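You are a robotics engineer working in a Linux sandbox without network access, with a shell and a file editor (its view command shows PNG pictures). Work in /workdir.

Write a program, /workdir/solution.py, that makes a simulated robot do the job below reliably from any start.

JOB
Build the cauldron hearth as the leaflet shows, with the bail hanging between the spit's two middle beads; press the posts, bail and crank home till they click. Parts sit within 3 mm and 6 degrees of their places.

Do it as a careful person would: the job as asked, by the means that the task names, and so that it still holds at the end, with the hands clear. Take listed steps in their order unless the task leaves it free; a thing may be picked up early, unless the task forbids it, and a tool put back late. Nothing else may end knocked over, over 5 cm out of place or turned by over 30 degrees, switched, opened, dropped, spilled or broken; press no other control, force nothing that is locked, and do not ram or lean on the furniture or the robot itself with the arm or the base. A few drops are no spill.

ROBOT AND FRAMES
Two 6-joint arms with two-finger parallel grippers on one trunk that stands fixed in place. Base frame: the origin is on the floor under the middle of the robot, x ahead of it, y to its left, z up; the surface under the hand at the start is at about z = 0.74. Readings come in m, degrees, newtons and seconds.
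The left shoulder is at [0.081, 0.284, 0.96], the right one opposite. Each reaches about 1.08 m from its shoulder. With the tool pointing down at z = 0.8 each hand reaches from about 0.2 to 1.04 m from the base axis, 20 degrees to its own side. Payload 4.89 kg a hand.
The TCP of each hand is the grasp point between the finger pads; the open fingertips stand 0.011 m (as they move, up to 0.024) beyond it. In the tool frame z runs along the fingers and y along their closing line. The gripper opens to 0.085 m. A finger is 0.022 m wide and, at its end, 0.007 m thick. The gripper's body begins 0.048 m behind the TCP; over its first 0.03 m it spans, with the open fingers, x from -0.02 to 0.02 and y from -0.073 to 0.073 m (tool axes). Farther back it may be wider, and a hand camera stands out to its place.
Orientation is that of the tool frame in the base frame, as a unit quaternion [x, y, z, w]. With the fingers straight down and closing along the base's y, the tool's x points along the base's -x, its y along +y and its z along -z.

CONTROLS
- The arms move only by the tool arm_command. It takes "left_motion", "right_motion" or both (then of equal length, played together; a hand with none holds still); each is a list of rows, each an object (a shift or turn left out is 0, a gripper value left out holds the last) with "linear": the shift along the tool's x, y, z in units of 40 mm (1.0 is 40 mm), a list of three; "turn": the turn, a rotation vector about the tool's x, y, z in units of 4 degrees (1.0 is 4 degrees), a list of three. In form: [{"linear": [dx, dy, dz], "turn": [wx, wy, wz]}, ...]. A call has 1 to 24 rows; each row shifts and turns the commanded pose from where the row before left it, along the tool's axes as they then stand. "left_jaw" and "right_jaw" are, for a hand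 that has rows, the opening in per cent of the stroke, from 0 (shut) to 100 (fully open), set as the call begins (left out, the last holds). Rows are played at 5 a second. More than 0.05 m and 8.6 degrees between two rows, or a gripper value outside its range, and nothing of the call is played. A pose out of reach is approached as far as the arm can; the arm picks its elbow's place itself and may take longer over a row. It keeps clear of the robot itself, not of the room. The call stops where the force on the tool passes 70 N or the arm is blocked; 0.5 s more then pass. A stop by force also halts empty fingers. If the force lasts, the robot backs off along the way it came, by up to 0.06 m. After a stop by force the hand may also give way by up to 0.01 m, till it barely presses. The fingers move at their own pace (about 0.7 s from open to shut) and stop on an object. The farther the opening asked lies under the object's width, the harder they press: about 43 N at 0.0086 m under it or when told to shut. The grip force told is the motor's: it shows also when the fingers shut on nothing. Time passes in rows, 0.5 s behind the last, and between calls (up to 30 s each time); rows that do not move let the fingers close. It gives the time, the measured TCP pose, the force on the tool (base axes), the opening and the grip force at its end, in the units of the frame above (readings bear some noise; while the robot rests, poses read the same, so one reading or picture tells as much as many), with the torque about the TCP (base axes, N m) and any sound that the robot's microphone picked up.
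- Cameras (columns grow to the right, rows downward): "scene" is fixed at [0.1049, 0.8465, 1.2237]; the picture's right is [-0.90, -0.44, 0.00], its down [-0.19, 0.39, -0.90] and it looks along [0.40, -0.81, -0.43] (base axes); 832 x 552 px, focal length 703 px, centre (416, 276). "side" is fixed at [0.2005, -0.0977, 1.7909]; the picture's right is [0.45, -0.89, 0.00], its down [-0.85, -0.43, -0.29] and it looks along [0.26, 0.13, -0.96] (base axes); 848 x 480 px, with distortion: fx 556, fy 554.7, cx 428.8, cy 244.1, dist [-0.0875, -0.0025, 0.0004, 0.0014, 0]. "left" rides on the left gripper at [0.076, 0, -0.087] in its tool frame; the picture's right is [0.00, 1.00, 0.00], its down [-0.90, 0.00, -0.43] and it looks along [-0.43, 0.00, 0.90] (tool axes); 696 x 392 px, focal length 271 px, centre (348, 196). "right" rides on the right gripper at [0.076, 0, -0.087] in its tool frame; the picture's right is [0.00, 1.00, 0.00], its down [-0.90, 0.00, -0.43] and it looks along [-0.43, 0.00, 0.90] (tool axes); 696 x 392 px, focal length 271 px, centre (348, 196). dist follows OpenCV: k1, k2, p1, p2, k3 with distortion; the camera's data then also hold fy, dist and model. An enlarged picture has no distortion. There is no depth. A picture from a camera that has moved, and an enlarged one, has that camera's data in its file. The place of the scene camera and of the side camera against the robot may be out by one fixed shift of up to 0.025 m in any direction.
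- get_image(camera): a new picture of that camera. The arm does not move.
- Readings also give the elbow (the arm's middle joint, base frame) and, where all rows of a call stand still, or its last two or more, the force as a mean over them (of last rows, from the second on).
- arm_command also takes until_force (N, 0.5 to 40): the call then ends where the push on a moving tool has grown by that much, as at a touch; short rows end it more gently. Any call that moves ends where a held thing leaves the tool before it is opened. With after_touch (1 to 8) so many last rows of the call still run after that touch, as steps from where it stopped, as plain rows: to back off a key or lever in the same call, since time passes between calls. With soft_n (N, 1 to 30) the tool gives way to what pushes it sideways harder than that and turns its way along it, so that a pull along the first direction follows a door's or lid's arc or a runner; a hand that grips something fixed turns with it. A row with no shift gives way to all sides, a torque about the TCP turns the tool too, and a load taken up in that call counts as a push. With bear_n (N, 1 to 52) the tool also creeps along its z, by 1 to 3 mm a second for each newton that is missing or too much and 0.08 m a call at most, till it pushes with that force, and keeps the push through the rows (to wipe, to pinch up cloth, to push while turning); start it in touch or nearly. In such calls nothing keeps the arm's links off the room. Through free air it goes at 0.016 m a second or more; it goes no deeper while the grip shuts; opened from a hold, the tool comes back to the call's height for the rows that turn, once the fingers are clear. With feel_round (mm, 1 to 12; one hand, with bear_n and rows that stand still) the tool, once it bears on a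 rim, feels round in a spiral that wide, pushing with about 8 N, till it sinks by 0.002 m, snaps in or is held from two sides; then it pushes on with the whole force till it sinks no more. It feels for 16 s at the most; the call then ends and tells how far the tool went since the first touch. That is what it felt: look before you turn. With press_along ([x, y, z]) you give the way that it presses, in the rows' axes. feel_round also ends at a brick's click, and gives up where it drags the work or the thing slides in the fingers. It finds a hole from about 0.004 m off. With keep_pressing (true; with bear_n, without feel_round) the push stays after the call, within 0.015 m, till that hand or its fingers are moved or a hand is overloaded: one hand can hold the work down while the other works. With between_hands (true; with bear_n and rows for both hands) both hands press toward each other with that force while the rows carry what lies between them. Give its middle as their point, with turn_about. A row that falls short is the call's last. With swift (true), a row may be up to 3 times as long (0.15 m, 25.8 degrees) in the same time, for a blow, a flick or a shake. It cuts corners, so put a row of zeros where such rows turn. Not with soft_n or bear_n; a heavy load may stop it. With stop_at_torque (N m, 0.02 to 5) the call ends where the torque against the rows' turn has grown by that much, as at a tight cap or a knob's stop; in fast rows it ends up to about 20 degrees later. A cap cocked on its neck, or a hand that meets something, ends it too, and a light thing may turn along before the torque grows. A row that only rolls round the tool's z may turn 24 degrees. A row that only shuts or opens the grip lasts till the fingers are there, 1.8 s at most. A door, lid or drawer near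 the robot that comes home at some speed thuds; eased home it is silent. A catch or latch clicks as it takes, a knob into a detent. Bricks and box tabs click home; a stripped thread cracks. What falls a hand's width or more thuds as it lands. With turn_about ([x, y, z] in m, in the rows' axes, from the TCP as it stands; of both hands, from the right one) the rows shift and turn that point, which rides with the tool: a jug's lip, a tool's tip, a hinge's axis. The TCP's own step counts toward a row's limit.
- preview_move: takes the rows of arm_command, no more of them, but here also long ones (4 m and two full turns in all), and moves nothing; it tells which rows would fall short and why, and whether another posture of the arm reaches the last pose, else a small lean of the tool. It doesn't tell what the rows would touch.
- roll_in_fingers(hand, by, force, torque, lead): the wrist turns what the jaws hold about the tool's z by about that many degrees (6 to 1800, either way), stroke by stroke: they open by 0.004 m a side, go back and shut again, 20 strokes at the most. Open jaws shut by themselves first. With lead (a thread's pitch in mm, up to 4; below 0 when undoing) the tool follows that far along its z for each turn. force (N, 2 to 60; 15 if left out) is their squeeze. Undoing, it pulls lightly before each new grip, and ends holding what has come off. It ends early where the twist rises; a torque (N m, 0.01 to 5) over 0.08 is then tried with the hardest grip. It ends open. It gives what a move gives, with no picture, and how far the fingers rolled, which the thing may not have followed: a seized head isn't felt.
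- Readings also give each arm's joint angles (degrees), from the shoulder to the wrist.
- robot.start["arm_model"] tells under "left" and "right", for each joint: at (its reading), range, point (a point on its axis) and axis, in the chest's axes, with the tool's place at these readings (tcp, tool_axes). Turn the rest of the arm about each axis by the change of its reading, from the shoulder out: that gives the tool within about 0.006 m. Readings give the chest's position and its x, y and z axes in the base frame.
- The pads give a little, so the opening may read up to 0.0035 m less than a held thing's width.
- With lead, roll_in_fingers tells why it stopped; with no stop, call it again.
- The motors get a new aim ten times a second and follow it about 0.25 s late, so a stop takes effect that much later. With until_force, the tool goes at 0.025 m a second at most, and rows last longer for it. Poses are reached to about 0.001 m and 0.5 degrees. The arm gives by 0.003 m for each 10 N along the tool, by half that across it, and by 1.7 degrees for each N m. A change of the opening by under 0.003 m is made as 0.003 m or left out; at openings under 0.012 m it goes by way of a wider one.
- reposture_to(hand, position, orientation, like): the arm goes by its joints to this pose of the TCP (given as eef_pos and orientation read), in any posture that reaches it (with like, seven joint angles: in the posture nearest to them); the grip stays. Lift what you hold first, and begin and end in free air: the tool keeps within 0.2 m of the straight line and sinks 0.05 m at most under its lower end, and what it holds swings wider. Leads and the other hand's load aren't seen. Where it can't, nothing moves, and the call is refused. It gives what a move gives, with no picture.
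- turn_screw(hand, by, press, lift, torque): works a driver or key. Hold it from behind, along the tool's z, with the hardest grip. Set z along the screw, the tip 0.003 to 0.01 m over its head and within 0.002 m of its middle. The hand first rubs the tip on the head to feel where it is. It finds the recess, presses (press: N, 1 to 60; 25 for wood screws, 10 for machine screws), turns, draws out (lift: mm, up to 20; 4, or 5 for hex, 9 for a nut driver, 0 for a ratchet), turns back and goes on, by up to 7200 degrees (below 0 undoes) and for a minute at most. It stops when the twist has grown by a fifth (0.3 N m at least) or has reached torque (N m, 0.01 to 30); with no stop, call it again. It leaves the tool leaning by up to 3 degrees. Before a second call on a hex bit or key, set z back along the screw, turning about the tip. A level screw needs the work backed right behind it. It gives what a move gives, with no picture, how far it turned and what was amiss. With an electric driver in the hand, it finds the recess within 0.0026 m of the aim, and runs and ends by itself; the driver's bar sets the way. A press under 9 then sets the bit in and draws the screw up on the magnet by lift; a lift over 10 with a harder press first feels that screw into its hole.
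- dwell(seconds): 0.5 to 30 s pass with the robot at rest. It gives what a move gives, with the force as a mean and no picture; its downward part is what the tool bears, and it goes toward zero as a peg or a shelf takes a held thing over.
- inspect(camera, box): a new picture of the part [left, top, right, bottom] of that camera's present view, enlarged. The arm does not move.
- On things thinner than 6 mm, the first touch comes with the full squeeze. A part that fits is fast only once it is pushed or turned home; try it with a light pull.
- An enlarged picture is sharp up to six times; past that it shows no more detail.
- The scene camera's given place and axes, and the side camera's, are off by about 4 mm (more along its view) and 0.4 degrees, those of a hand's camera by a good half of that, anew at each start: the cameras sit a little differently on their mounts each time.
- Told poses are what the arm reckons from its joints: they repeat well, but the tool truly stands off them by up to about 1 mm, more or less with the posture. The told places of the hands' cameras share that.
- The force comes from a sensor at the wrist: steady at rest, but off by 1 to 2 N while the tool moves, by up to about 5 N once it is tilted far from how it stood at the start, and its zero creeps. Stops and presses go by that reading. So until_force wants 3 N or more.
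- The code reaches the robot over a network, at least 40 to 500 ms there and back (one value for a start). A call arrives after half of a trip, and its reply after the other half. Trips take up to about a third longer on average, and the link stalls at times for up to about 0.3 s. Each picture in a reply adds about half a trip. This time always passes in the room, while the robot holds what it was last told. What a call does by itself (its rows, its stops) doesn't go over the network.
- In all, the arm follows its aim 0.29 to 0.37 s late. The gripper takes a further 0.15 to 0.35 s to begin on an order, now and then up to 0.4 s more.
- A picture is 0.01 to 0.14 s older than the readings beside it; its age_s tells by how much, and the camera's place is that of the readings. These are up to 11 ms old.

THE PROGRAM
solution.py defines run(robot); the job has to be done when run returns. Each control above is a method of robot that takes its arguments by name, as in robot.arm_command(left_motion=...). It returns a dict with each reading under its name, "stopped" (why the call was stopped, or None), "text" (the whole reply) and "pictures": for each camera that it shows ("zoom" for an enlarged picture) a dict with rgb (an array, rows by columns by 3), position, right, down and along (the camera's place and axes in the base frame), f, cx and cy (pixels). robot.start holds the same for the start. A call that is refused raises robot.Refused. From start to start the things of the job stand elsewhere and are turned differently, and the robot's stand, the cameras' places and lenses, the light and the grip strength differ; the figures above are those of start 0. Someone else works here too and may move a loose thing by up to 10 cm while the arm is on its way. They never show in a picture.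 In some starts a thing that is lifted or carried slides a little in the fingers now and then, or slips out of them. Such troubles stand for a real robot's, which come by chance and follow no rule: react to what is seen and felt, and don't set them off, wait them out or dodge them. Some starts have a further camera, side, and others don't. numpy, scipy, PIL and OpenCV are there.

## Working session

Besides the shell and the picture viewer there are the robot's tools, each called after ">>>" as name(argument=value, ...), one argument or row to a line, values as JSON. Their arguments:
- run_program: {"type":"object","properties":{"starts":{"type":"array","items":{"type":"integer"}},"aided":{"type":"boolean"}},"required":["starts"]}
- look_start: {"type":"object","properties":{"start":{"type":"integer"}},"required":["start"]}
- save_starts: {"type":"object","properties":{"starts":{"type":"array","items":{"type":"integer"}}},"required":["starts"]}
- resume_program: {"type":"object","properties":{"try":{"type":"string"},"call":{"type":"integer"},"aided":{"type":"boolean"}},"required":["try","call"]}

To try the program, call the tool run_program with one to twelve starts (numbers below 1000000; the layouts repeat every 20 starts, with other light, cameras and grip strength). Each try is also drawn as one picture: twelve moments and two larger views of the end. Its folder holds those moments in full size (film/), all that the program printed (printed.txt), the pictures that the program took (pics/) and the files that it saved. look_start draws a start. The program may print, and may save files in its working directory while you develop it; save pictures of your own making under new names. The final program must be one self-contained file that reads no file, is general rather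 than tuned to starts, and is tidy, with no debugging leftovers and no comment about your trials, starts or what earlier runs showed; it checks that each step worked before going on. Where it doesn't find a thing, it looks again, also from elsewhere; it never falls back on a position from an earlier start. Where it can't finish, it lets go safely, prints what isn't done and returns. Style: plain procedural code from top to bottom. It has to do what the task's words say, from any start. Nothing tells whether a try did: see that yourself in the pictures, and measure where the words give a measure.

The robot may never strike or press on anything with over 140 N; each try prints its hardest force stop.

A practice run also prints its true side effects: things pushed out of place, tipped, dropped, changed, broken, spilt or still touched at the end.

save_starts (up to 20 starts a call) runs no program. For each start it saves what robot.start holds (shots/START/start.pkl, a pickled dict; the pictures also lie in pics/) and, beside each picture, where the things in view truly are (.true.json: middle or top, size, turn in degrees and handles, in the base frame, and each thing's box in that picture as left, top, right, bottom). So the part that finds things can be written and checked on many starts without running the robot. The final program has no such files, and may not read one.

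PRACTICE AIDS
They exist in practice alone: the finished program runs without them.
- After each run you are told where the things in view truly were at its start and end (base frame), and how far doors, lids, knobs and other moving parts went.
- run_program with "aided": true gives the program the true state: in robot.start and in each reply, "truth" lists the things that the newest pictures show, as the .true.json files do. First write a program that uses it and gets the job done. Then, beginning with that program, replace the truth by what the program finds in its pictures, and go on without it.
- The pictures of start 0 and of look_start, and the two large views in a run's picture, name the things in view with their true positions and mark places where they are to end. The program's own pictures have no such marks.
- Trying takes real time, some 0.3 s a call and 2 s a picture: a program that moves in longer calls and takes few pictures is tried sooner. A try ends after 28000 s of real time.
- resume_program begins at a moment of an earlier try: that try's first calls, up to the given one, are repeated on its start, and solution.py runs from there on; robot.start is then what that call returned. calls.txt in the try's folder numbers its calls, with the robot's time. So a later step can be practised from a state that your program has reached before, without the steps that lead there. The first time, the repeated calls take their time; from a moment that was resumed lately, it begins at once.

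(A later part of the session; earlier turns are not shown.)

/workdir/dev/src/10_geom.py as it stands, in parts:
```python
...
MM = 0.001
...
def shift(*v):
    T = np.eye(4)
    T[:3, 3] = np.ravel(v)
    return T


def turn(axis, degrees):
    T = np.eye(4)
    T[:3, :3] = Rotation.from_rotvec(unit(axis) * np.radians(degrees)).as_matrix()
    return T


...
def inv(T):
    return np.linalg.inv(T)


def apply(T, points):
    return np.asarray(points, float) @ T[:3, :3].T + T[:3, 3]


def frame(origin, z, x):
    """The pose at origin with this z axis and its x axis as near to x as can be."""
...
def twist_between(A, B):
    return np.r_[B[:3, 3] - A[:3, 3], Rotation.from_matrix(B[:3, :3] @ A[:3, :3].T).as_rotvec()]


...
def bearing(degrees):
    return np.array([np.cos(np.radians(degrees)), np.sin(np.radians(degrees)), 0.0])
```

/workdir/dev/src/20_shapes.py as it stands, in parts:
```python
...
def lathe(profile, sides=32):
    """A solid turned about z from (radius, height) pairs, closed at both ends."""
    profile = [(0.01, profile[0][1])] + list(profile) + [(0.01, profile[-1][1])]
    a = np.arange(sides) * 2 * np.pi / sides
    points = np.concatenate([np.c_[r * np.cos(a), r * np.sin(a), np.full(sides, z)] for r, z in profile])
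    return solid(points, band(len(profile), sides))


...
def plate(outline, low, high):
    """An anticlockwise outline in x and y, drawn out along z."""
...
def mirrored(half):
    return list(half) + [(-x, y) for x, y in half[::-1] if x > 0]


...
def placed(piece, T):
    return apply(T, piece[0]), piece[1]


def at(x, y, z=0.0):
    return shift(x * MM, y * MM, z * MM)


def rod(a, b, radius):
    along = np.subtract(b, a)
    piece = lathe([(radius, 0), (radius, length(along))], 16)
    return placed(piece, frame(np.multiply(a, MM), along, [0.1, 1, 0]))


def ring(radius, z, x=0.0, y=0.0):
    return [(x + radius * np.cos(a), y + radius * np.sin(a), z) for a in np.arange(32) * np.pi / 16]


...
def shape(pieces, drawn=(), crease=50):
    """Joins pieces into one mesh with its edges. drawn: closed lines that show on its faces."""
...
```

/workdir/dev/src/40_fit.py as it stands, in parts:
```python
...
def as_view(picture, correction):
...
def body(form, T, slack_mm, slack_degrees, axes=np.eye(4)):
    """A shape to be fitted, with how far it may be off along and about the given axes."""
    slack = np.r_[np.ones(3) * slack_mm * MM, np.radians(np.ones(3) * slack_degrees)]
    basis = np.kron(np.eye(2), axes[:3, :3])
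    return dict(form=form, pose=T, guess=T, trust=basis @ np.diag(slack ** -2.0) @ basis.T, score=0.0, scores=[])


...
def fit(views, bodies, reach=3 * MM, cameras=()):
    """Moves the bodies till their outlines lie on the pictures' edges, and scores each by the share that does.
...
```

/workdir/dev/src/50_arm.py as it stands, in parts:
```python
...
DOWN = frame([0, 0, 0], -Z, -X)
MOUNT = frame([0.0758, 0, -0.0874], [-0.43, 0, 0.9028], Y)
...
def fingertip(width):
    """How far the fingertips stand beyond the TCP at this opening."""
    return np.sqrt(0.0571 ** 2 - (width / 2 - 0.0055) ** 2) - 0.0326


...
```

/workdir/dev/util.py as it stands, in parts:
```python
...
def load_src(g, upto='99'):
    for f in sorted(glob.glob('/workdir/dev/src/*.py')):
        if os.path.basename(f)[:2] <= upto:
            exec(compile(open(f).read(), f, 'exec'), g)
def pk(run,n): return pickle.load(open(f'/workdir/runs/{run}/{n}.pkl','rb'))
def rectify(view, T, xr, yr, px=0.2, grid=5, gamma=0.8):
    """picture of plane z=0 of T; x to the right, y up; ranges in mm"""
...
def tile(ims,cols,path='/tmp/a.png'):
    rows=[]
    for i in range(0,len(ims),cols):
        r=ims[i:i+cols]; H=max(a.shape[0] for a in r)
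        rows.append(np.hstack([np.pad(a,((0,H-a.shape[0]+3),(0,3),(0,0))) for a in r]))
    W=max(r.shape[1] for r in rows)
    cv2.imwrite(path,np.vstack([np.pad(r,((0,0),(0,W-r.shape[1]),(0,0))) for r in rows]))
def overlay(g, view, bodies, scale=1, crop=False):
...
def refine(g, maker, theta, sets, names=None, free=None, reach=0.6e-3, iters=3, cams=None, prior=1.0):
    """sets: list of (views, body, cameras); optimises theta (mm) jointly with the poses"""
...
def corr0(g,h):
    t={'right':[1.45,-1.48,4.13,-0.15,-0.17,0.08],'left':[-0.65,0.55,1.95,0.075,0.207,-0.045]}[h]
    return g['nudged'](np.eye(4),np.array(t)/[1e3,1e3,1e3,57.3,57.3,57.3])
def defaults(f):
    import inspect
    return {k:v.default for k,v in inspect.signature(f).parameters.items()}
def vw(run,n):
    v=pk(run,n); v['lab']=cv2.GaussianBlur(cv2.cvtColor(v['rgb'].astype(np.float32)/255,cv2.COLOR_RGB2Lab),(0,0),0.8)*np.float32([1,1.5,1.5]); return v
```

View /tmp/a.png

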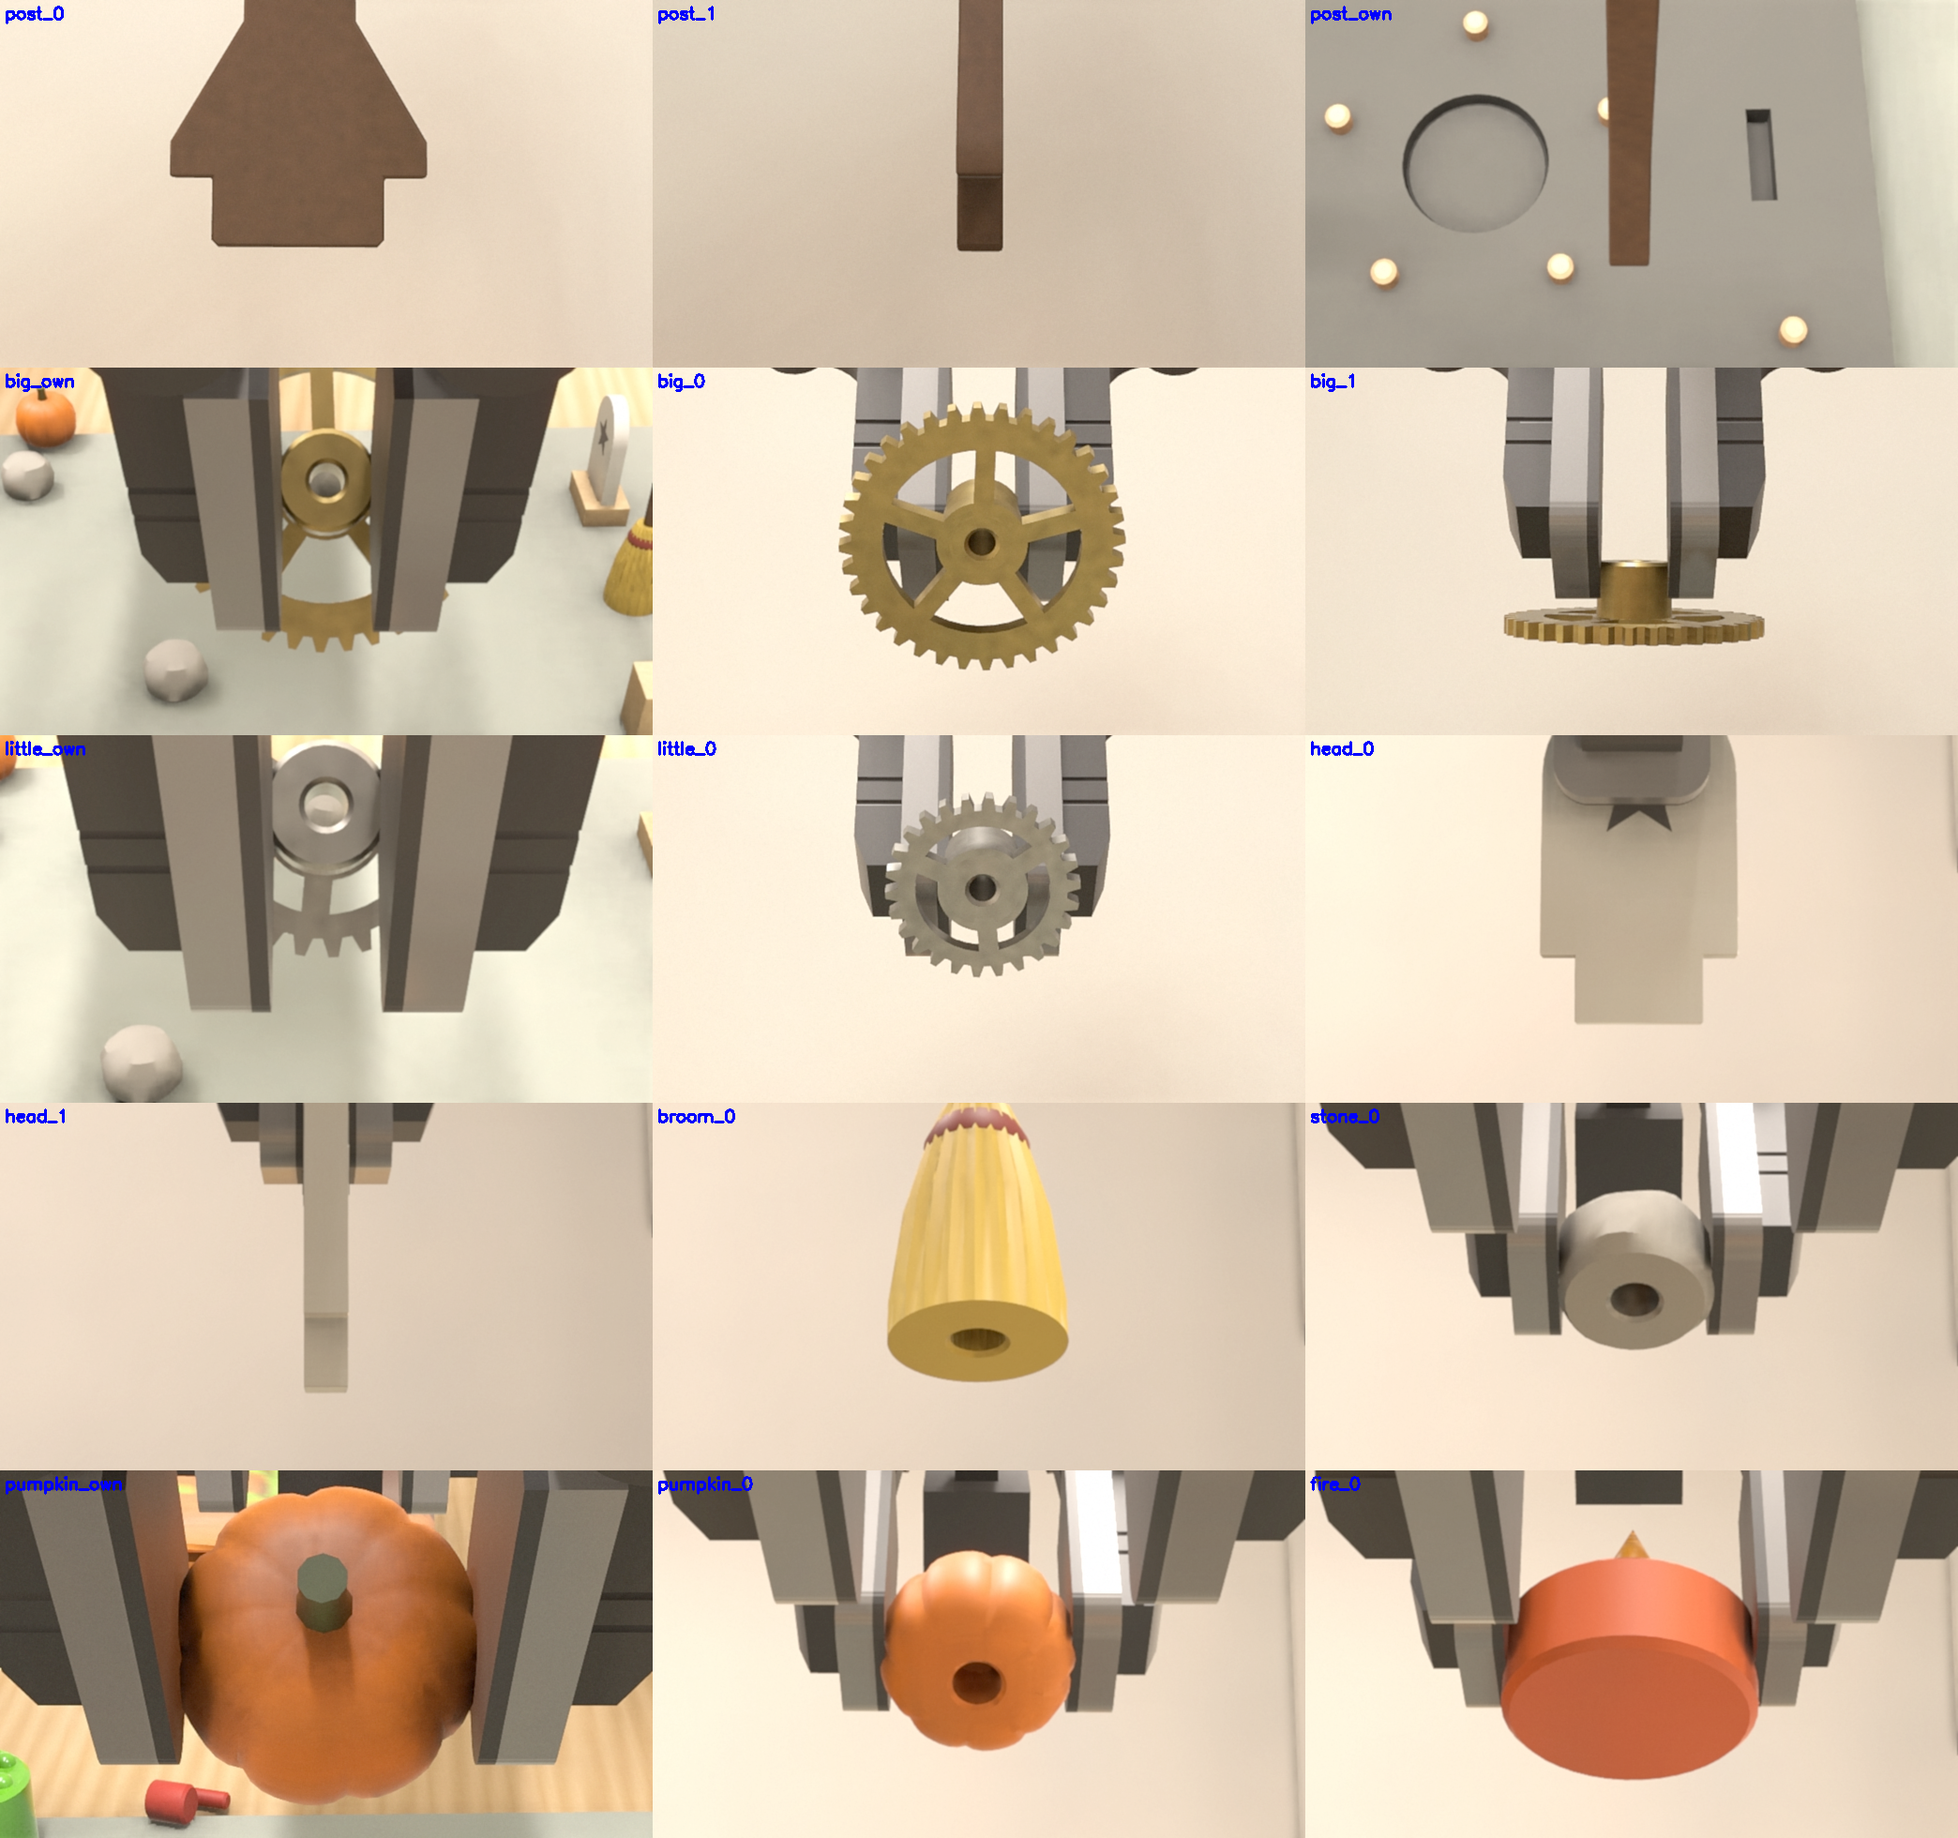

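```bash
cd /workdir/dev; cat > t.py <<'EOF'
from util import *
load_src(globals())
G=globals()
UP=turn(X,90)
def post(tw=12,td=10,c=0.8,sw=18,sh=5,fw=7.7,fh=22,nw=7,nh=126,pw=12,top=144,iw=7,vh=134,uw=1.85,ub=130,th=3,ph=143):
    half=[(tw-c,-td),(tw,c-td),(tw,0),(sw,0),(sw,sh),(fw,fh),(nw,nh),(pw,ph),(iw,top),(uw,vh),(uw,ub+1.3),(uw*0.45,ub)]
    return shape([placed(plate(mirrored(half),-th,th),UP)])
cR=corr0(G,'right'); cL=corr0(G,'left')
V=[as_view(pk('005_start0',n),cR) for n in ('post_face','post_face_top','post_face_bot')]+[as_view(pk('004_start0',n),cR) for n in ('post_front','post_side_top')]
T=shift(0.5635,-0.110,0.756)@turn(Z,2)
B=body(post(),T,3,2); cams=[([x],0.5,0.1) for x in V[1:]]
fit(V,[B],3e-3,cams); print(B['scores'],B['pose'][:3,3])
W=[vw('009_start0',n) for n in ('post_0',)]
tool=pk('009_start0','post_0')['tool']
T2=tool@inv(shift(0.5638,-0.1106,0.8962)@turn(Z,2)@DOWN)@T
B2=body(post(),T2,3,2); fit(W,[B2],3e-3); print(B2['scores'])
P=lambda T:T@UP
tile([rectify(V[1],P(B['pose'])@shift(0,0,0.003),(-20,20),(115,150),0.06,2),rectify(W[0],P(B2['pose'])@shift(0,0,-0.003),(-22,22),(-13,25),0.065,2),rectify(V[0],P(B['pose'])@shift(0,0,0.003),(-25,25),(-12,150),0.28,5)],3)
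EOF
python3 t.py
```

```text
[0.5754181742668152, 0.5787965655326843, 0.7430402636528015, 0.834214448928833] [ 0.5669 -0.1099  0.7554]
[0.21820880472660065]
```

View /tmp/a.png

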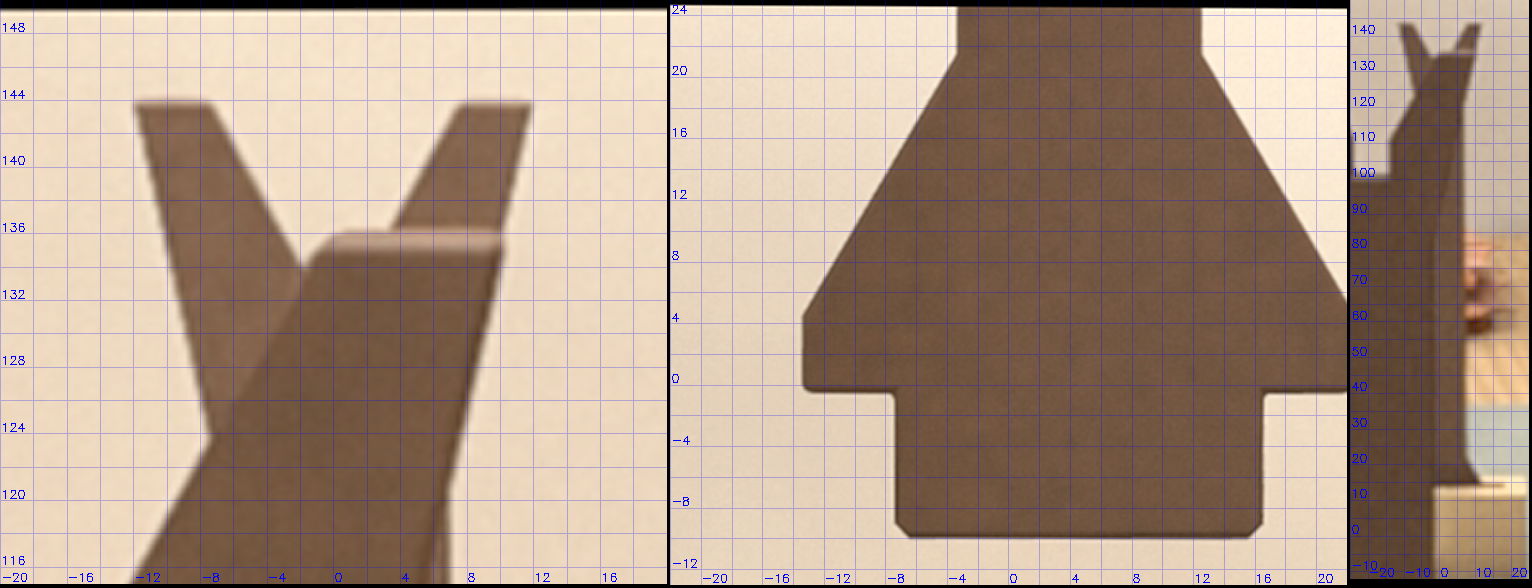

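```bash
cd /workdir/dev; cat > t.py <<'EOF'
from util import *
load_src(globals())
G=globals()
UP=turn(X,90)
cR=corr0(G,'right'); cL=corr0(G,'left')
def v4(*n,c=cR): return [as_view(pk('004_start0',k),c) for k in n]
def S(form,V,T,mm=3,dg=3,reach=3e-3):
    B=body(form,T,mm,dg); cams=[([x],0.4,0.1) for x in V[1:]]; fit(V,[B],reach,cams); return (V,B,cams)
def R2(mk,sets,free=None):
    th=refine(G,mk,defaults(mk),sets,free=free,reach=1.0e-3); return refine(G,mk,th,sets,free=free,reach=0.45e-3)
def pic(sets): 
    out=[]
    for V,B,_ in sets:
        for v in V:
            im=overlay(G,v,[B],crop=True); s=260/max(im.shape[:2]); out.append(cv2.resize(im,None,fx=s,fy=s,interpolation=cv2.INTER_AREA))
    return out
ims=[]
def post(tw=12,td=9.5,c=1,sw=18,sh=5,fw=8,fh=22,nw=7,nh=120,pw=12,top=144,iw=7.5,vh=134,uw=1.85,ub=130,th=3):
    half=[(tw-c,-td),(tw,c-td),(tw,0),(sw,0),(sw,sh),(fw,fh),(nw,nh),(pw,top),(iw,top),(uw,vh),(uw,ub+1.3),(uw*0.45,ub)]
    return shape([placed(plate(mirrored(half),-th,th),UP)])
s1=S(post(),v4('post_front','post_side_top','post_side','post_side_bot'),shift(0.5669,-0.110,0.7554)@turn(Z,2)@turn(Y,-1.3))
t=pk('009_start0','post_0')['tool']@inv(shift(0.5638,-0.1106,0.8962)@turn(Z,2)@DOWN)@s1[1]['pose']
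s2=S(post(),[vw('009_start0','post_0')],t,reach=5e-3)
R2(post,[s1,s2]); ims+=pic([s1,s2]); print(s1[1]['pose'])
def head(tw=9,td=9.5,w=14,top=40.0,th=3):
    a=np.radians(np.arange(0,91,15))
    return shape([placed(plate(mirrored([(tw,-td),(tw,0),(w,0)]+[(w*np.cos(k)*(k<1.57),top-w+w*np.sin(k)) for k in a]),-th,th),UP)])
s1=S(head(),v4('head','head_side','head_top',c=cL),shift(0.55,0.33,0.7555)@turn(Z,-88))
g=inv(shift(0.5497,0.3307,0.7977)@turn(Z,-88)@DOWN)@s1[1]['pose']
s2=S(head(),[vw('009_start0','head_0')],pk('009_start0','head_0')['tool']@g)
R2(head,[s1,s2]); ims+=pic([s1,s2])
def bail(w=32,leg=26.5,rise=36,r=1.4):
    return shape([rod((s*w,0,0),(s*w,0,leg),r) for s in (-1,1)]+[rod((s*w,0,leg),(0,0,leg+rise),r) for s in (-1,1)])
s1=S(bail(),v4('bail_side','bail_top'),shift(0.5654,-0.205,0.746)@turn(Z,92))
g=inv(shift(0.5657,-0.2055,0.8226)@turn(Z,92)@DOWN)@s1[1]['pose']
s2=S(bail(),[vw('008_start0','bail_0')],pk('008_start0','bail_0')['tool']@g)
R2(bail,[s1,s2]); ims+=pic([s1,s2])
def spit(a=84,b=108,r=1.6,br=5.75,bl=5.3,m=7.4,o=63.3):
    an=np.radians(np.arange(-67.5,90,22.5)); 
    bead=lambda z:lathe([(br*np.cos(k),z+bl*np.sin(k)/np.sin(an[-1])) for k in an],20)
    return shape([lathe([(r,-a),(r,b)],16)]+[bead(z) for z in (-o,-m,m,o)])
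s1=S(spit(),v4('spit_top','spit_side'),frame([0.3486,0.034,0.7615],bearing(-88),Z))
R2(spit,[s1]); ims+=pic([s1])
tile(ims,7)
EOF
python3 t.py
```

```text
{'tw': '11.69±0.13', 'td': '9.25±0.13', 'c': '0.83±0.25', 'sw': '17.55±0.18', 'sh': '4.79±0.26', 'fw': '7.79±0.13', 'fh': '21.31±0.31', 'nw': '5.97±0.16', 'nh': '120.51±0.79', 'pw': '11.08±0.27', 'top': '144.41±0.44', 'iw': '7.60±0.44', 'vh': '134.09±0.76', 'uw': '1.28±0.39', 'ub': '130.12±0.55', 'th': '2.93±0.02'}
  score [0.79 0.85 0.64 0.48] [ 0.5711 -0.1099  0.7545]
  score [1.] [0.4347 0.0043 0.9045]
{'tw': '11.64±0.09', 'td': '9.20±0.08', 'c': '0.92±0.12', 'sw': '17.48±0.13', 'sh': '4.82±0.12', 'fw': '7.76±0.08', 'fh': '21.30±0.19', 'nw': '5.93±0.11', 'nh': '121.09±0.69', 'pw': '10.81±0.20', 'top': '144.33±0.41', 'iw': '7.23±0.33', 'vh': '134.57±0.67', 'uw': '1.82±0.27', 'ub': '129.90±0.42', 'th': '2.89±0.01'}
  score [0.79 0.86 0.65 0.49] [ 0.5703 -0.1098  0.7548]
  score [1.] [0.4347 0.0051 0.9044]
[[ 0.9999 -0.0107 -0.0067  0.5703]
 [ 0.0107  0.9999 -0.0024 -0.1098]
 [ 0.0068  0.0023  1.      0.7548]
 [ 0.      0.      0.      1.    ]]
{'tw': '9.03±0.07', 'td': '9.54±0.09', 'w': '13.98±0.05', 'top': '40.15±0.23', 'th': '3.05±0.03'}
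  score [0.74 0.72 0.99] [0.5508 0.3299 0.7552]
  score [0.96] [0.4301 0.0012 0.9198]
{'tw': '9.08±0.04', 'td': '9.40±0.05', 'w': '14.01±0.03', 'top': '40.24±0.14', 'th': '3.03±0.02'}
  score [0.74 0.72 0.98] [0.5512 0.33   0.755 ]
  score [0.97] [0.4302 0.002  0.9197]
{'w': '32.02±0.09', 'leg': '26.88±0.37', 'rise': '36.89±0.22', 'r': '1.38±0.02'}
  score [0.73 0.89] [ 0.5656 -0.2049  0.7463]
  score [0.75] [ 0.4291 -0.0003  0.909 ]
{'w': '31.99±0.08', 'leg': '26.99±0.20', 'rise': '36.95±0.14', 'r': '1.40±0.01'}
  score [0.74 0.89] [ 0.5657 -0.2049  0.7461]
  score [0.74] [ 0.4291 -0.0001  0.9088]
{'a': '83.96±0.34', 'b': '108.03±0.39', 'r': '1.66±0.03', 'br': '5.81±0.07', 'bl': '5.06±0.07', 'm': '7.44±0.08', 'o': '63.35±0.20'}
  score [0.9  0.91] [0.3487 0.0337 0.7615]
{'a': '83.95±0.29', 'b': '108.03±0.35', 'r': '1.67±0.02', 'br': '5.80±0.04', 'bl': '5.08±0.05', 'm': '7.43±0.05', 'o': '63.33±0.19'}
  score [0.9  0.92] [0.3487 0.0337 0.7616]
```

```bash
cd /workdir/dev; cp /tmp/a.png /tmp/b.png; python3 - <<'EOF'
src=open('t.py').read().split("def post(")[0]
open('t0.py','w').write(src)
EOF
cat t0.py > t.py; cat >> t.py <<'EOF'
def light(r=18,h=16,c=1.0,ct=1.0,fr=3.5,fz=23,top=33):
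    return shape([lathe([(r-c,0),(r,c),(r,h-ct),(r-ct,h)]),lathe([(fr*0.55,h),(fr,fz),(0.2,top)],12)],crease=35)
def pump(r0=10,r1=13,r2=14,r3=12.5,r4=8.5,z1=4,z2=9.5,z3=15,h=19,sr=2,top=25):
    return shape([lathe([(r0,0),(r1,z1),(r2,z2),(r3,z3),(r4,h)],24),lathe([(sr,h),(sr,top)],10)],crease=60)
def stone(r0=10,r1=10.9,r2=10,r3=6,z1=5,z2=10.5,h=15):
    return shape([lathe([(r0,0),(r1,z1),(r2,z2),(r3,h)],24)],crease=60)
def broom(r0=10.5,r1=9.5,r2=6.5,r3=4.5,z1=13,z2=26,h=34,sr=2.4,top=92):
    return shape([lathe([(r0,0),(r1,z1),(r2,z2),(r3,h),(sr,h+0.1),(sr,top)],24)],crease=60)
def plug(r=19.5,h=31,c=1.3,ct=1.3,k0=7,k1=7,kz=40,k2=5,top=48):
    return shape([lathe([(r-c,0),(r,c),(r,h-ct),(r-ct,h),(k0,h+0.1),(k1,kz),(k2,top)])],crease=35)
def held(name,run,grip,T,form,suffix=('_0','_own')):
    V=[vw(run,name+s) for s in suffix]; return [S(form,[v],pk(run,name+s)['tool']@inv(grip)@T,1.5,2) for v,s in zip(V,suffix)]
T=shift(0.488,0.4015,0.762)@turn(X,-22)@shift(0,0,-0.0165)
s=[S(light(),v4('fire',c=cL),T)]; s+=held('fire','009_start0',shift(0.4873,0.4094,0.7716)@turn(X,-22)@turn(Z,90)@DOWN,T,light()); R2(light,s); ims+=pic(s)
T=shift(0.308,0.388,0.746)
s=[S(pump(),v4('pumpkin','pumpkin_top',c=cL),T)]; s+=held('pumpkin','009_start0',shift(0.3128,0.389,0.7759)@turn(Y,15)@DOWN,T,pump(),('_0',)); R2(pump,s); ims+=pic(s)
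T=shift(0.366,0.327,0.746)
s=[S(stone(),v4('stone','stone_top',c=cL),T)]; s+=held('stone','009_start0',shift(0.3657,0.3265,0.7723)@DOWN,T,stone(),('_0',)); R2(stone,s); ims+=pic(s)
T=shift(0.552,0.265,0.746)
s=[S(broom(),v4('broom',c=cL),T,1,1)]; s+=held('broom','009_start0',shift(0.5517,0.265,0.8343)@DOWN,T,broom()); R2(broom,s); ims+=pic(s)
T=shift(0.545,-0.297,0.746)
s=[S(plug(),v4('plug_side','plug_top'),T)]; s+=held('plug','008_start0',shift(0.5455,-0.2983,0.8048)@DOWN,T,plug(),('_0',)); R2(plug,s); ims+=pic(s)
tile(ims,8)
a,b=cv2.imread('/tmp/b.png'),cv2.imread('/tmp/a.png'); tile([a,b],1)
EOF
python3 t.py | grep -v score | awk 'NR%2==0'
```

```text
{'r': '18.36±0.09', 'h': '15.32±0.08', 'c': '1.20±0.03', 'ct': '1.23±0.02', 'fr': '3.25±0.04', 'fz': '23.29±0.21', 'top': '31.70±0.23'}
{'r0': '10.16±0.35', 'r1': '12.46±0.18', 'r2': '13.90±0.10', 'r3': '12.48±0.18', 'r4': '8.50±1.00', 'z1': '3.74±0.56', 'z2': '9.37±0.52', 'z3': '15.45±0.57', 'h': '19.00±1.00', 'sr': '2.19±0.04', 'top': '25.00±1.00'}
{'r0': '9.64±0.08', 'r1': '10.64±0.11', 'r2': '10.70±0.09', 'r3': '6.00±1.00', 'z1': '4.26±0.45', 'z2': '11.00±0.12', 'h': '15.00±1.00'}
{'r0': '10.96±0.05', 'r1': '10.00±0.07', 'r2': '6.95±0.12', 'r3': '4.58±0.04', 'z1': '13.85±0.36', 'z2': '27.23±0.43', 'h': '33.35±0.17', 'sr': '2.33±0.02', 'top': '91.63±0.35'}
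{'r': '19.45±0.04', 'h': '31.19±0.08', 'c': '1.47±0.04', 'ct': '1.52±0.02', 'k0': '7.07±0.05', 'k1': '7.06±0.03', 'kz': '42.13±0.30', 'k2': '5.03±0.03', 'top': '48.21±0.12'}
```

View /tmp/a.png

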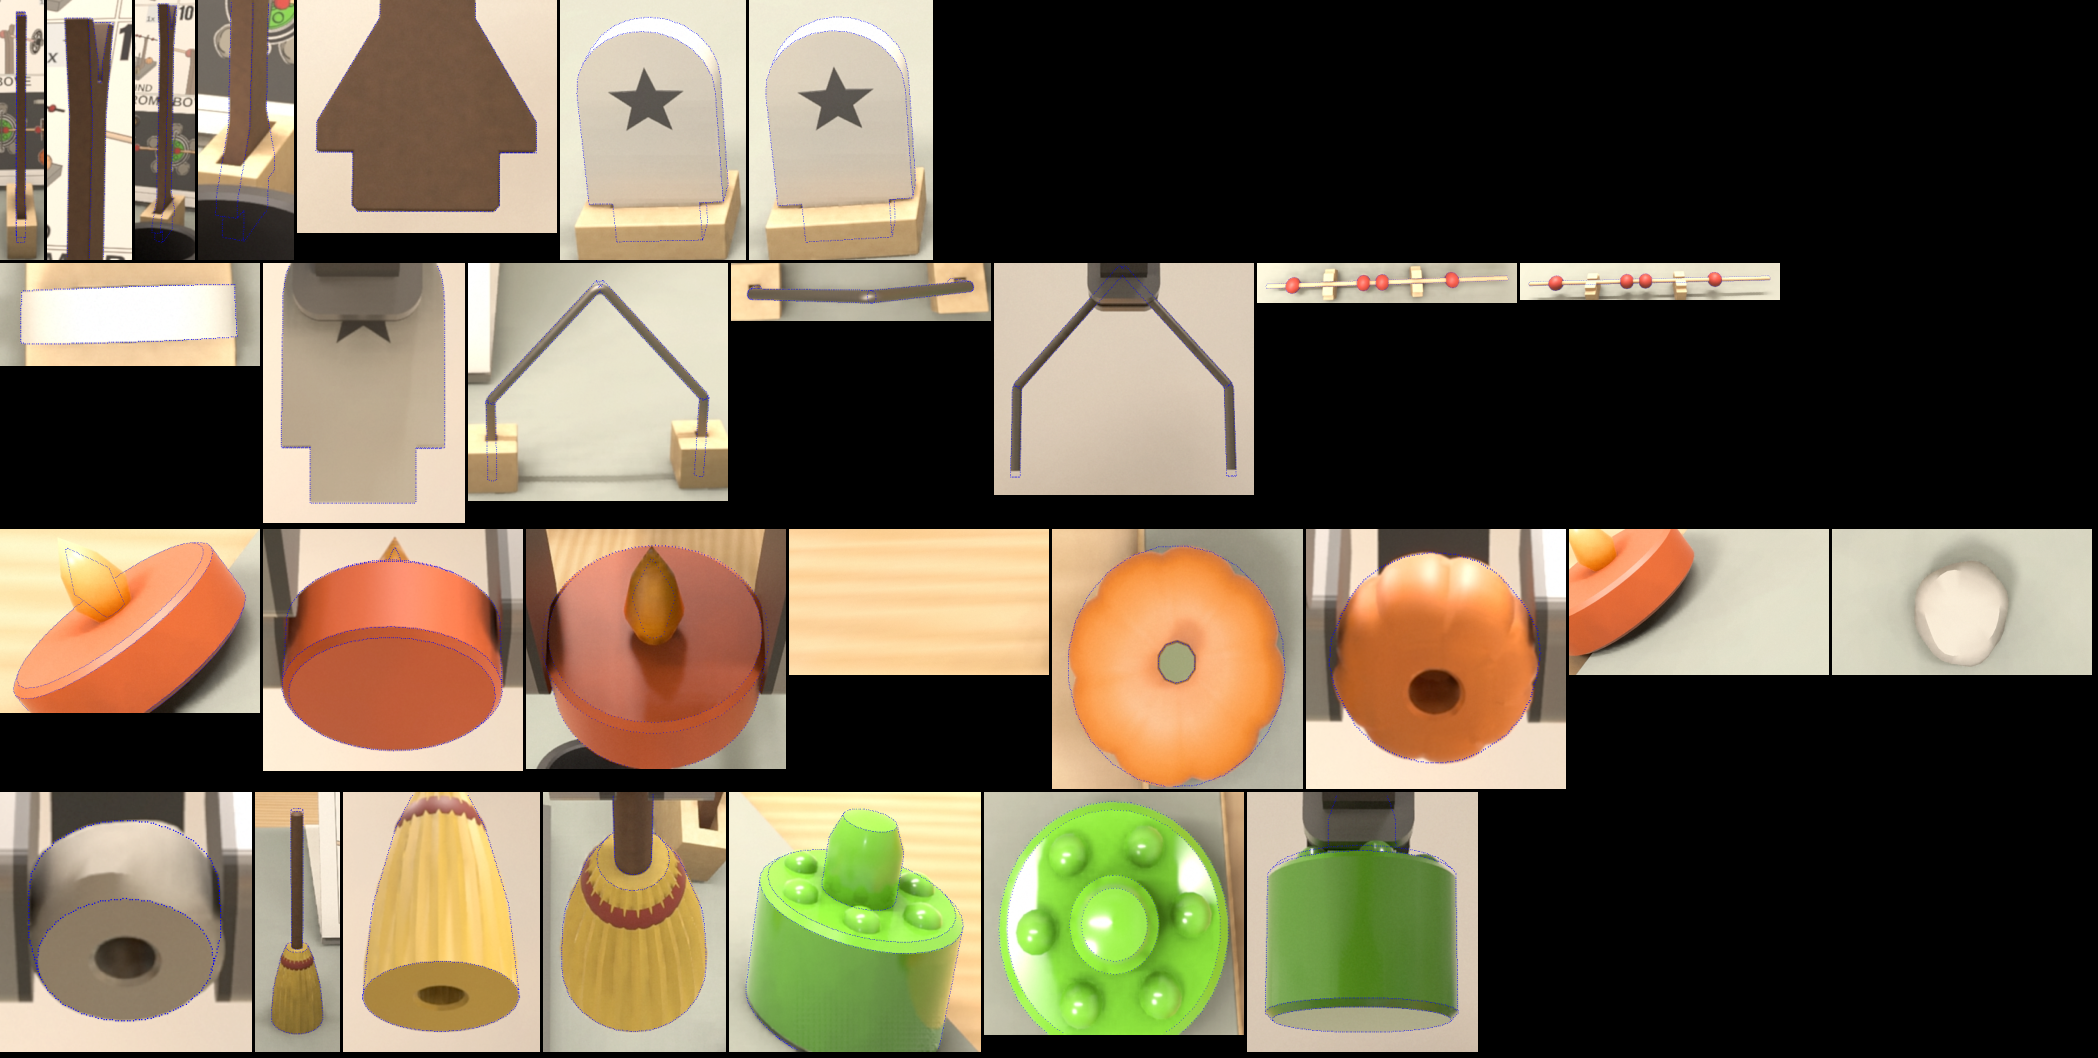

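```bash
cd /workdir/dev; cat t0.py > t.py; cat >> t.py <<'EOF'
def caul(r0=14,r1=23,r2=28,r3=28.8,r4=24,ro=26,ri=20,z0=6,z1=11,z2=19,z3=27,z4=40,z5=43,top=47,lr=4.6,lb=23,lt=35,lx=32,hr=2.2,rt=24.5):
    return shape([lathe([(r0,z0),(r1,z1),(r2,z2),(r3,z3),(r4,z4),(ro,z5),(rt,top),(ri,top),(ri,15)])]+
        [placed(lathe([(lr,lb),(lr,lt),(hr,lt),(hr,lb+1)],16),at(s*lx,0)) for s in (-1,1)],crease=60)
T=shift(0.459,-0.138,0.746)@turn(Z,2)
s=[S(caul(),v4('caul_top','caul_front','caul_side'),T,2,2)]; R2(caul,s)
for v in s[0][0]: ims.append(overlay(G,v,[s[0][1]],crop=True))
ims+= [vw('009_start0',n)['rgb'][:400,200:650,::-1] for n in ('stone_scene','pumpkin_scene','post_scene')]
tile(ims,3)
EOF
python3 t.py | tail -2
```

```text
{'r0': '14.00±0.84', 'r1': '20.62±0.23', 'r2': '27.38±0.13', 'r3': '28.92±0.06', 'r4': '25.74±0.21', 'ro': '25.87±0.10', 'ri': '20.04±0.04', 'z0': '6.00±0.60', 'z1': '10.44±0.35', 'z2': '19.83±0.36', 'z3': '28.10±0.38', 'z4': '40.73±0.79', 'z5': '43.23±0.73', 'top': '48.71±0.30', 'lr': '4.51±0.03', 'lb': '24.08±0.32', 'lt': '36.43±0.30', 'lx': '32.69±0.07', 'hr': '2.29±0.05', 'rt': '25.11±0.04'}
  score [0.86 0.69 0.68] [ 0.459  -0.1382  0.7443]
```

View /tmp/a.png

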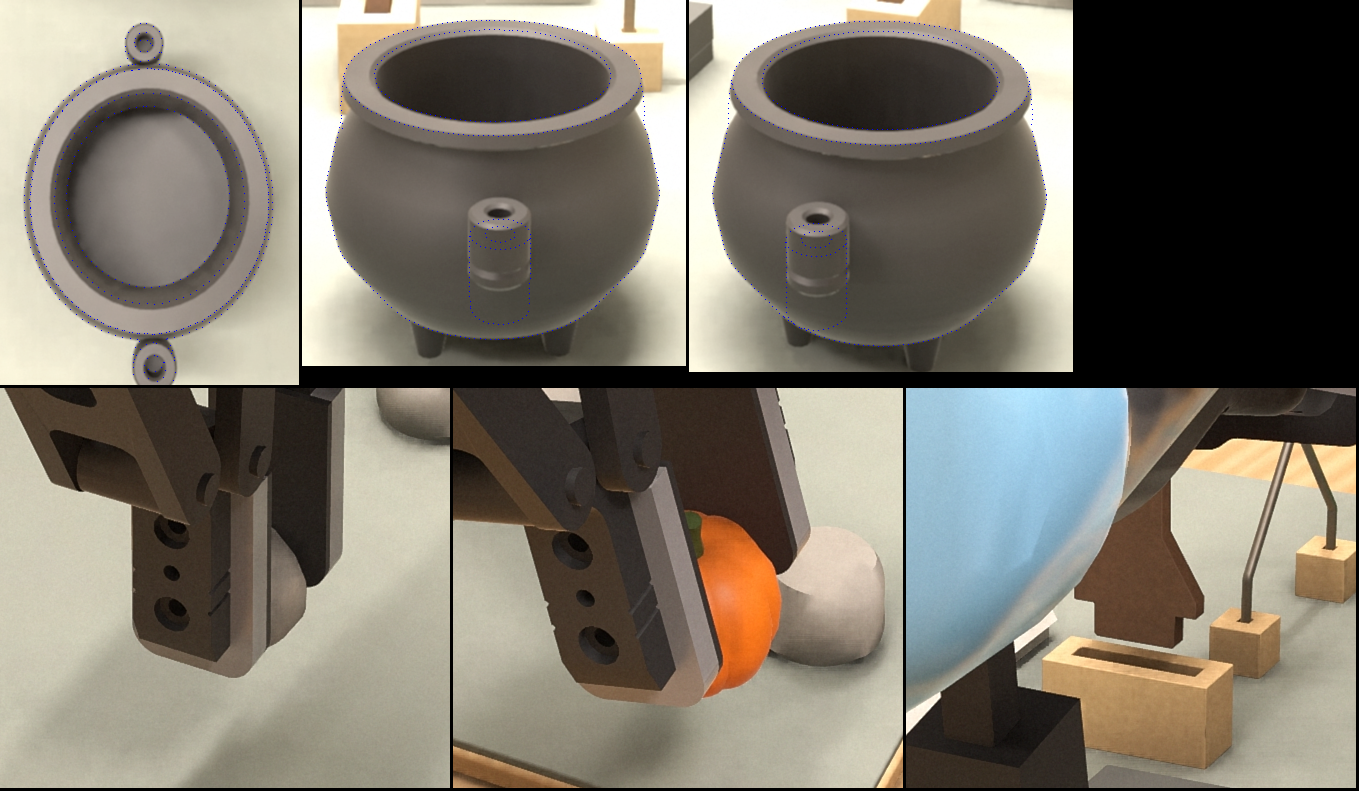

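```bash
cd /workdir/dev; cat t0.py > t.py; cat >> t.py <<'EOF'
def caul(r0=12,r1=20.6,r2=27.4,r3=28.9,r35=27,r4=23.5,ro=26,ri=20,z0=5,z1=8.7,z2=18.1,z3=26.4,z35=34,z4=41,z5=43.5,top=47,lr=4.5,lb=27.5,lt=39,lx=32,hr=2.2,rt=25.1,fr=15,fa=2.2):
    return shape([lathe([(r0,z0),(r1,z1),(r2,z2),(r3,z3),(r35,z35),(r4,z4),(ro,z5),(ro,46),(rt,top),(ri,top),(ri,10)])]+
        [placed(lathe([(lr,lb),(lr,lt),(hr,lt),(hr,lb+1)],16),at(s*lx,0)) for s in (-1,1)]+
        [placed(lathe([(fa,0),(3,8)],10),turn(Z,a)@at(fr,0)) for a in (45,135,225,315)],crease=40)
T=shift(0.459,-0.138,0.746)@turn(Z,2)
s=[S(caul(),v4('caul_top','caul_front','caul_side'),T,[2,2,0.1],[0.2,0.2,2])]; R2(caul,s)
for v in s[0][0][1:2]: ims.append(overlay(G,v,[s[0][1]],crop=True))
def gearm(n,k):
  def gear(r=17.4 if n==36 else 11.4,ri=13 if n==36 else 8.3,t=2.2,hr=5.4,h=10,b=1.9,c=0.5,sw=1.3):
    return shape([lathe([(r,0),(r,t)]),lathe([(b,t),(hr,t),(hr,h-c),(hr-c,h),(b+c,h),(b,h-c),(b,t+0.1)],24)],[ring(ri,t+0.01),ring(ri,-0.01),ring(b+c,-0.01)],crease=35)
  return gear
for nm,n,p,tl,g in (('big',36,(0.296,-0.2253,0.750),14,(0.2944,-0.2258,0.7745)),('little',24,(0.2995,-0.31,0.749),21,(0.2944,-0.3105,0.7741))):
    mk=gearm(n,0); T=shift(*p)@turn(Y,-tl)@shift(0,0,-0.005)
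    s=[S(mk(),v4(nm+'_top',nm+'_side'),T,2,3)]
    Tg=inv(shift(*g)@turn(Y,34-tl)@DOWN)@s[0][1]['pose']
    for k in ('_0','_1')[:2 if n==36 else 1]: s.append(S(mk(),[vw('009_start0',nm+k)],pk('009_start0',nm+k)['tool']@Tg,0.7,2,1.5e-3))
    R2(mk,s)
    for V,B,_ in s: ims.append(overlay(G,V[0],[B],crop=True))
tile(ims,3)
EOF
python3 t.py | grep -v score | awk 'NR%2==0'
```

```text
{'r0': '12.00±1.00', 'r1': '20.53±0.25', 'r2': '27.43±0.15', 'r3': '28.95±0.05', 'r35': '27.03±0.21', 'r4': '23.56±0.28', 'ro': '25.39±0.03', 'ri': '20.36±0.03', 'z0': '5.00±1.00', 'z1': '8.67±0.25', 'z2': '18.18±0.30', 'z3': '26.21±0.34', 'z35': '34.76±0.69', 'z4': '41.87±0.21', 'z5': '43.52±0.15', 'top': '47.19±0.12', 'lr': '4.40±0.03', 'lb': '27.69±0.16', 'lt': '38.41±0.14', 'lx': '32.06±0.06', 'hr': '2.23±0.05', 'rt': '25.09±0.03', 'fr': '15.66±0.09', 'fa': '2.04±0.10'}
{'r': '17.39±0.05', 'ri': '13.16±0.04', 't': '1.01±0.04', 'hr': '5.35±0.03', 'h': '8.63±0.06', 'b': '1.97±0.05', 'c': '-0.03±0.03', 'sw': '1.30±1.00'}
{'r': '11.46±0.05', 'ri': '9.09±0.04', 't': '2.11±0.18', 'hr': '5.58±0.04', 'h': '9.67±0.32', 'b': '1.93±0.04', 'c': '0.02±0.04', 'sw': '1.30±1.00'}
```

View /tmp/a.png

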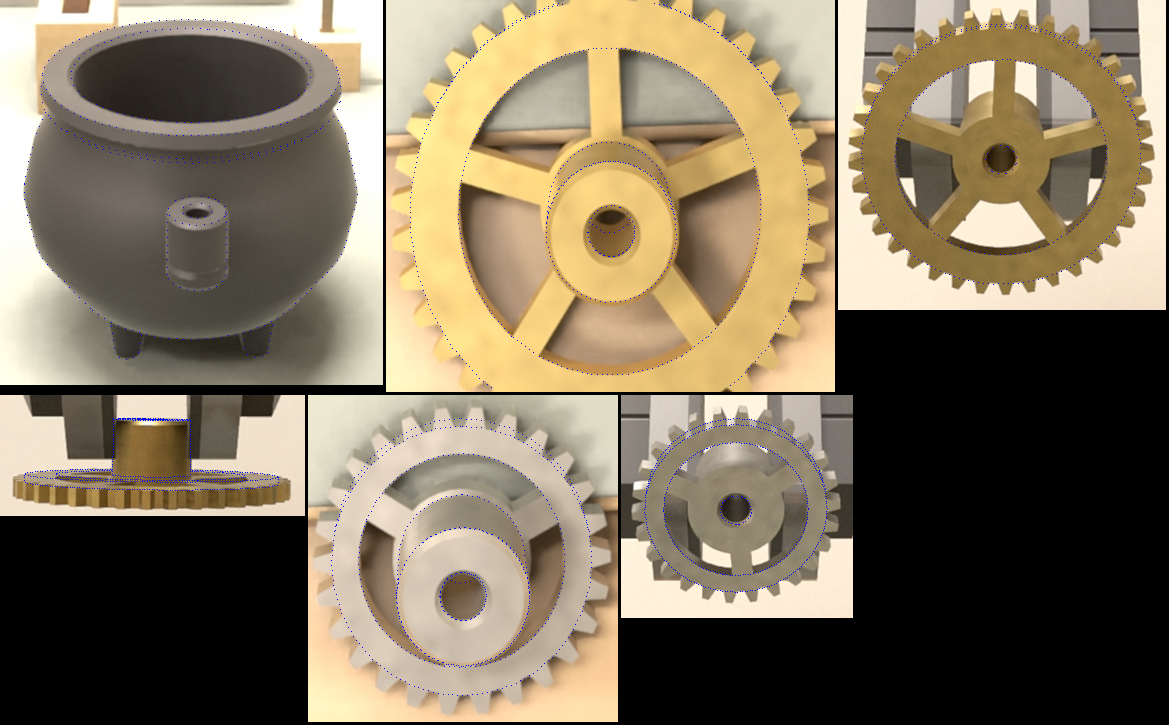

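```bash
cd /workdir/dev; python3 - <<'EOF'
s=open('src/20_shapes.py').read()
s=s.replace('''    """A solid turned about z from (radius, height) pairs, closed at both ends."""
    profile = [(0.01, profile[0][1])] + list(profile) + [(0.01, profile[-1][1])]
''','''    """A solid turned about z from (radius, height) pairs: a ring if they make a loop, else closed at both ends."""
    if profile[0] != profile[-1]:
        profile = [(0.01, profile[0][1])] + list(profile) + [(0.01, profile[-1][1])]
''')
open('src/20_shapes.py','w').write(s)
EOF
cat t0.py > t.py; cat >> t.py <<'EOF'
print(pk('005_start0','fing_right0.03').keys())
def fing(w):
  def f(hx=11,th=7.5,rub=1.5,t=0.0,L=37.5,cr=3.5,bx=7.5,by=13.5,bt=6.5,bc=3,bl=45):
    tip=fingertip(w*MM)/MM+t; out=[]; lines=[]
    a=np.radians([0,30,60,90])
    pad=mirrored([(hx,tip-L)]+[(hx-cr+cr*np.cos(k),tip-cr+cr*np.sin(k)) for k in a])
    back=mirrored([(bx,tip-bl),(bx,tip-bt-bc),(bx-bc*0.5,tip-bt)])
    for s in (0,180):
        P=turn(Z,s)@turn(X,90)
        out+=[placed(plate(pad,w/2,w/2+th),P),placed(plate(back,w/2+th+0.01,w/2+by),P)]
        lines+=[apply(P,[(x*1.002,y+0.02,w/2+rub) for x,y in pad])]
    return shape(out,lines)
  return f
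sets=[]
for h,c in (('right',cR),('left',cL)):
    p=pk('005_start0',f'fing_{h}0.03'); v=as_view(p,c)
    tool=v['told']@inv(MOUNT); mk=fing(30.0)
    s=S(mk(),[v],tool,1.0,0.1,1.5e-3); print(twist_between(np.eye(4),inv(tool)@s[1]['pose'])*1e3,s[1]['score'], {k:p[k] for k in p if 'width' in k})
    sets.append(s)
R2(mk,sets)
for V,B,_ in sets: ims.append(overlay(G,V[0],[B]));print(twist_between(np.eye(4),inv(V[0]['told']@inv(MOUNT))@B['pose'])*1e3)
ims+=[pk('005_start0',n)['rgb'][::-1,::-1,::-1] for n in ('grip_front30z','grip_side')]
tile(ims,2)
EOF
python3 t.py
```

```text
dict_keys(['position', 'right', 'down', 'along', 'f', 'cx', 'cy', 'age_s', 'rgb', 'tcp', 'truth'])
[ 0.4473  0.1052 -1.1381 -0.2024  0.0439 -0.1646] 0.5955356359481812 {}
[-0.5191 -0.0256  0.7097 -0.0353 -0.7524 -0.279 ] 0.5866769552230835 {}
{'hx': '10.90±0.13', 'th': '6.78±0.08', 'rub': '1.59±0.07', 't': '-0.34±0.64', 'L': '36.98±0.39', 'cr': '3.91±0.61', 'bx': '8.79±0.32', 'by': '12.75±0.16', 'bt': '6.33±0.70', 'bc': '3.65±0.81', 'bl': '45.56±0.44'}
  score [0.73] [0.4839 0.0377 0.921 ]
  score [0.69] [0.4849 0.0389 0.9188]
{'hx': '10.98±0.06', 'th': '6.60±0.04', 'rub': '1.52±0.03', 't': '-0.39±0.60', 'L': '37.11±0.26', 'cr': '4.56±0.41', 'bx': '9.29±0.20', 'by': '12.48±0.09', 'bt': '6.77±0.63', 'bc': '3.97±0.78', 'bl': '46.14±0.30'}
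  score [0.73] [0.4837 0.0377 0.921 ]
  score [0.7] [0.4847 0.0389 0.9188]
[ 0.5982  0.1099 -1.2501 -0.1401 -0.4005  0.0815]
[-0.2286 -0.0296  0.6453 -0.0152  0.2722 -0.1292]
```

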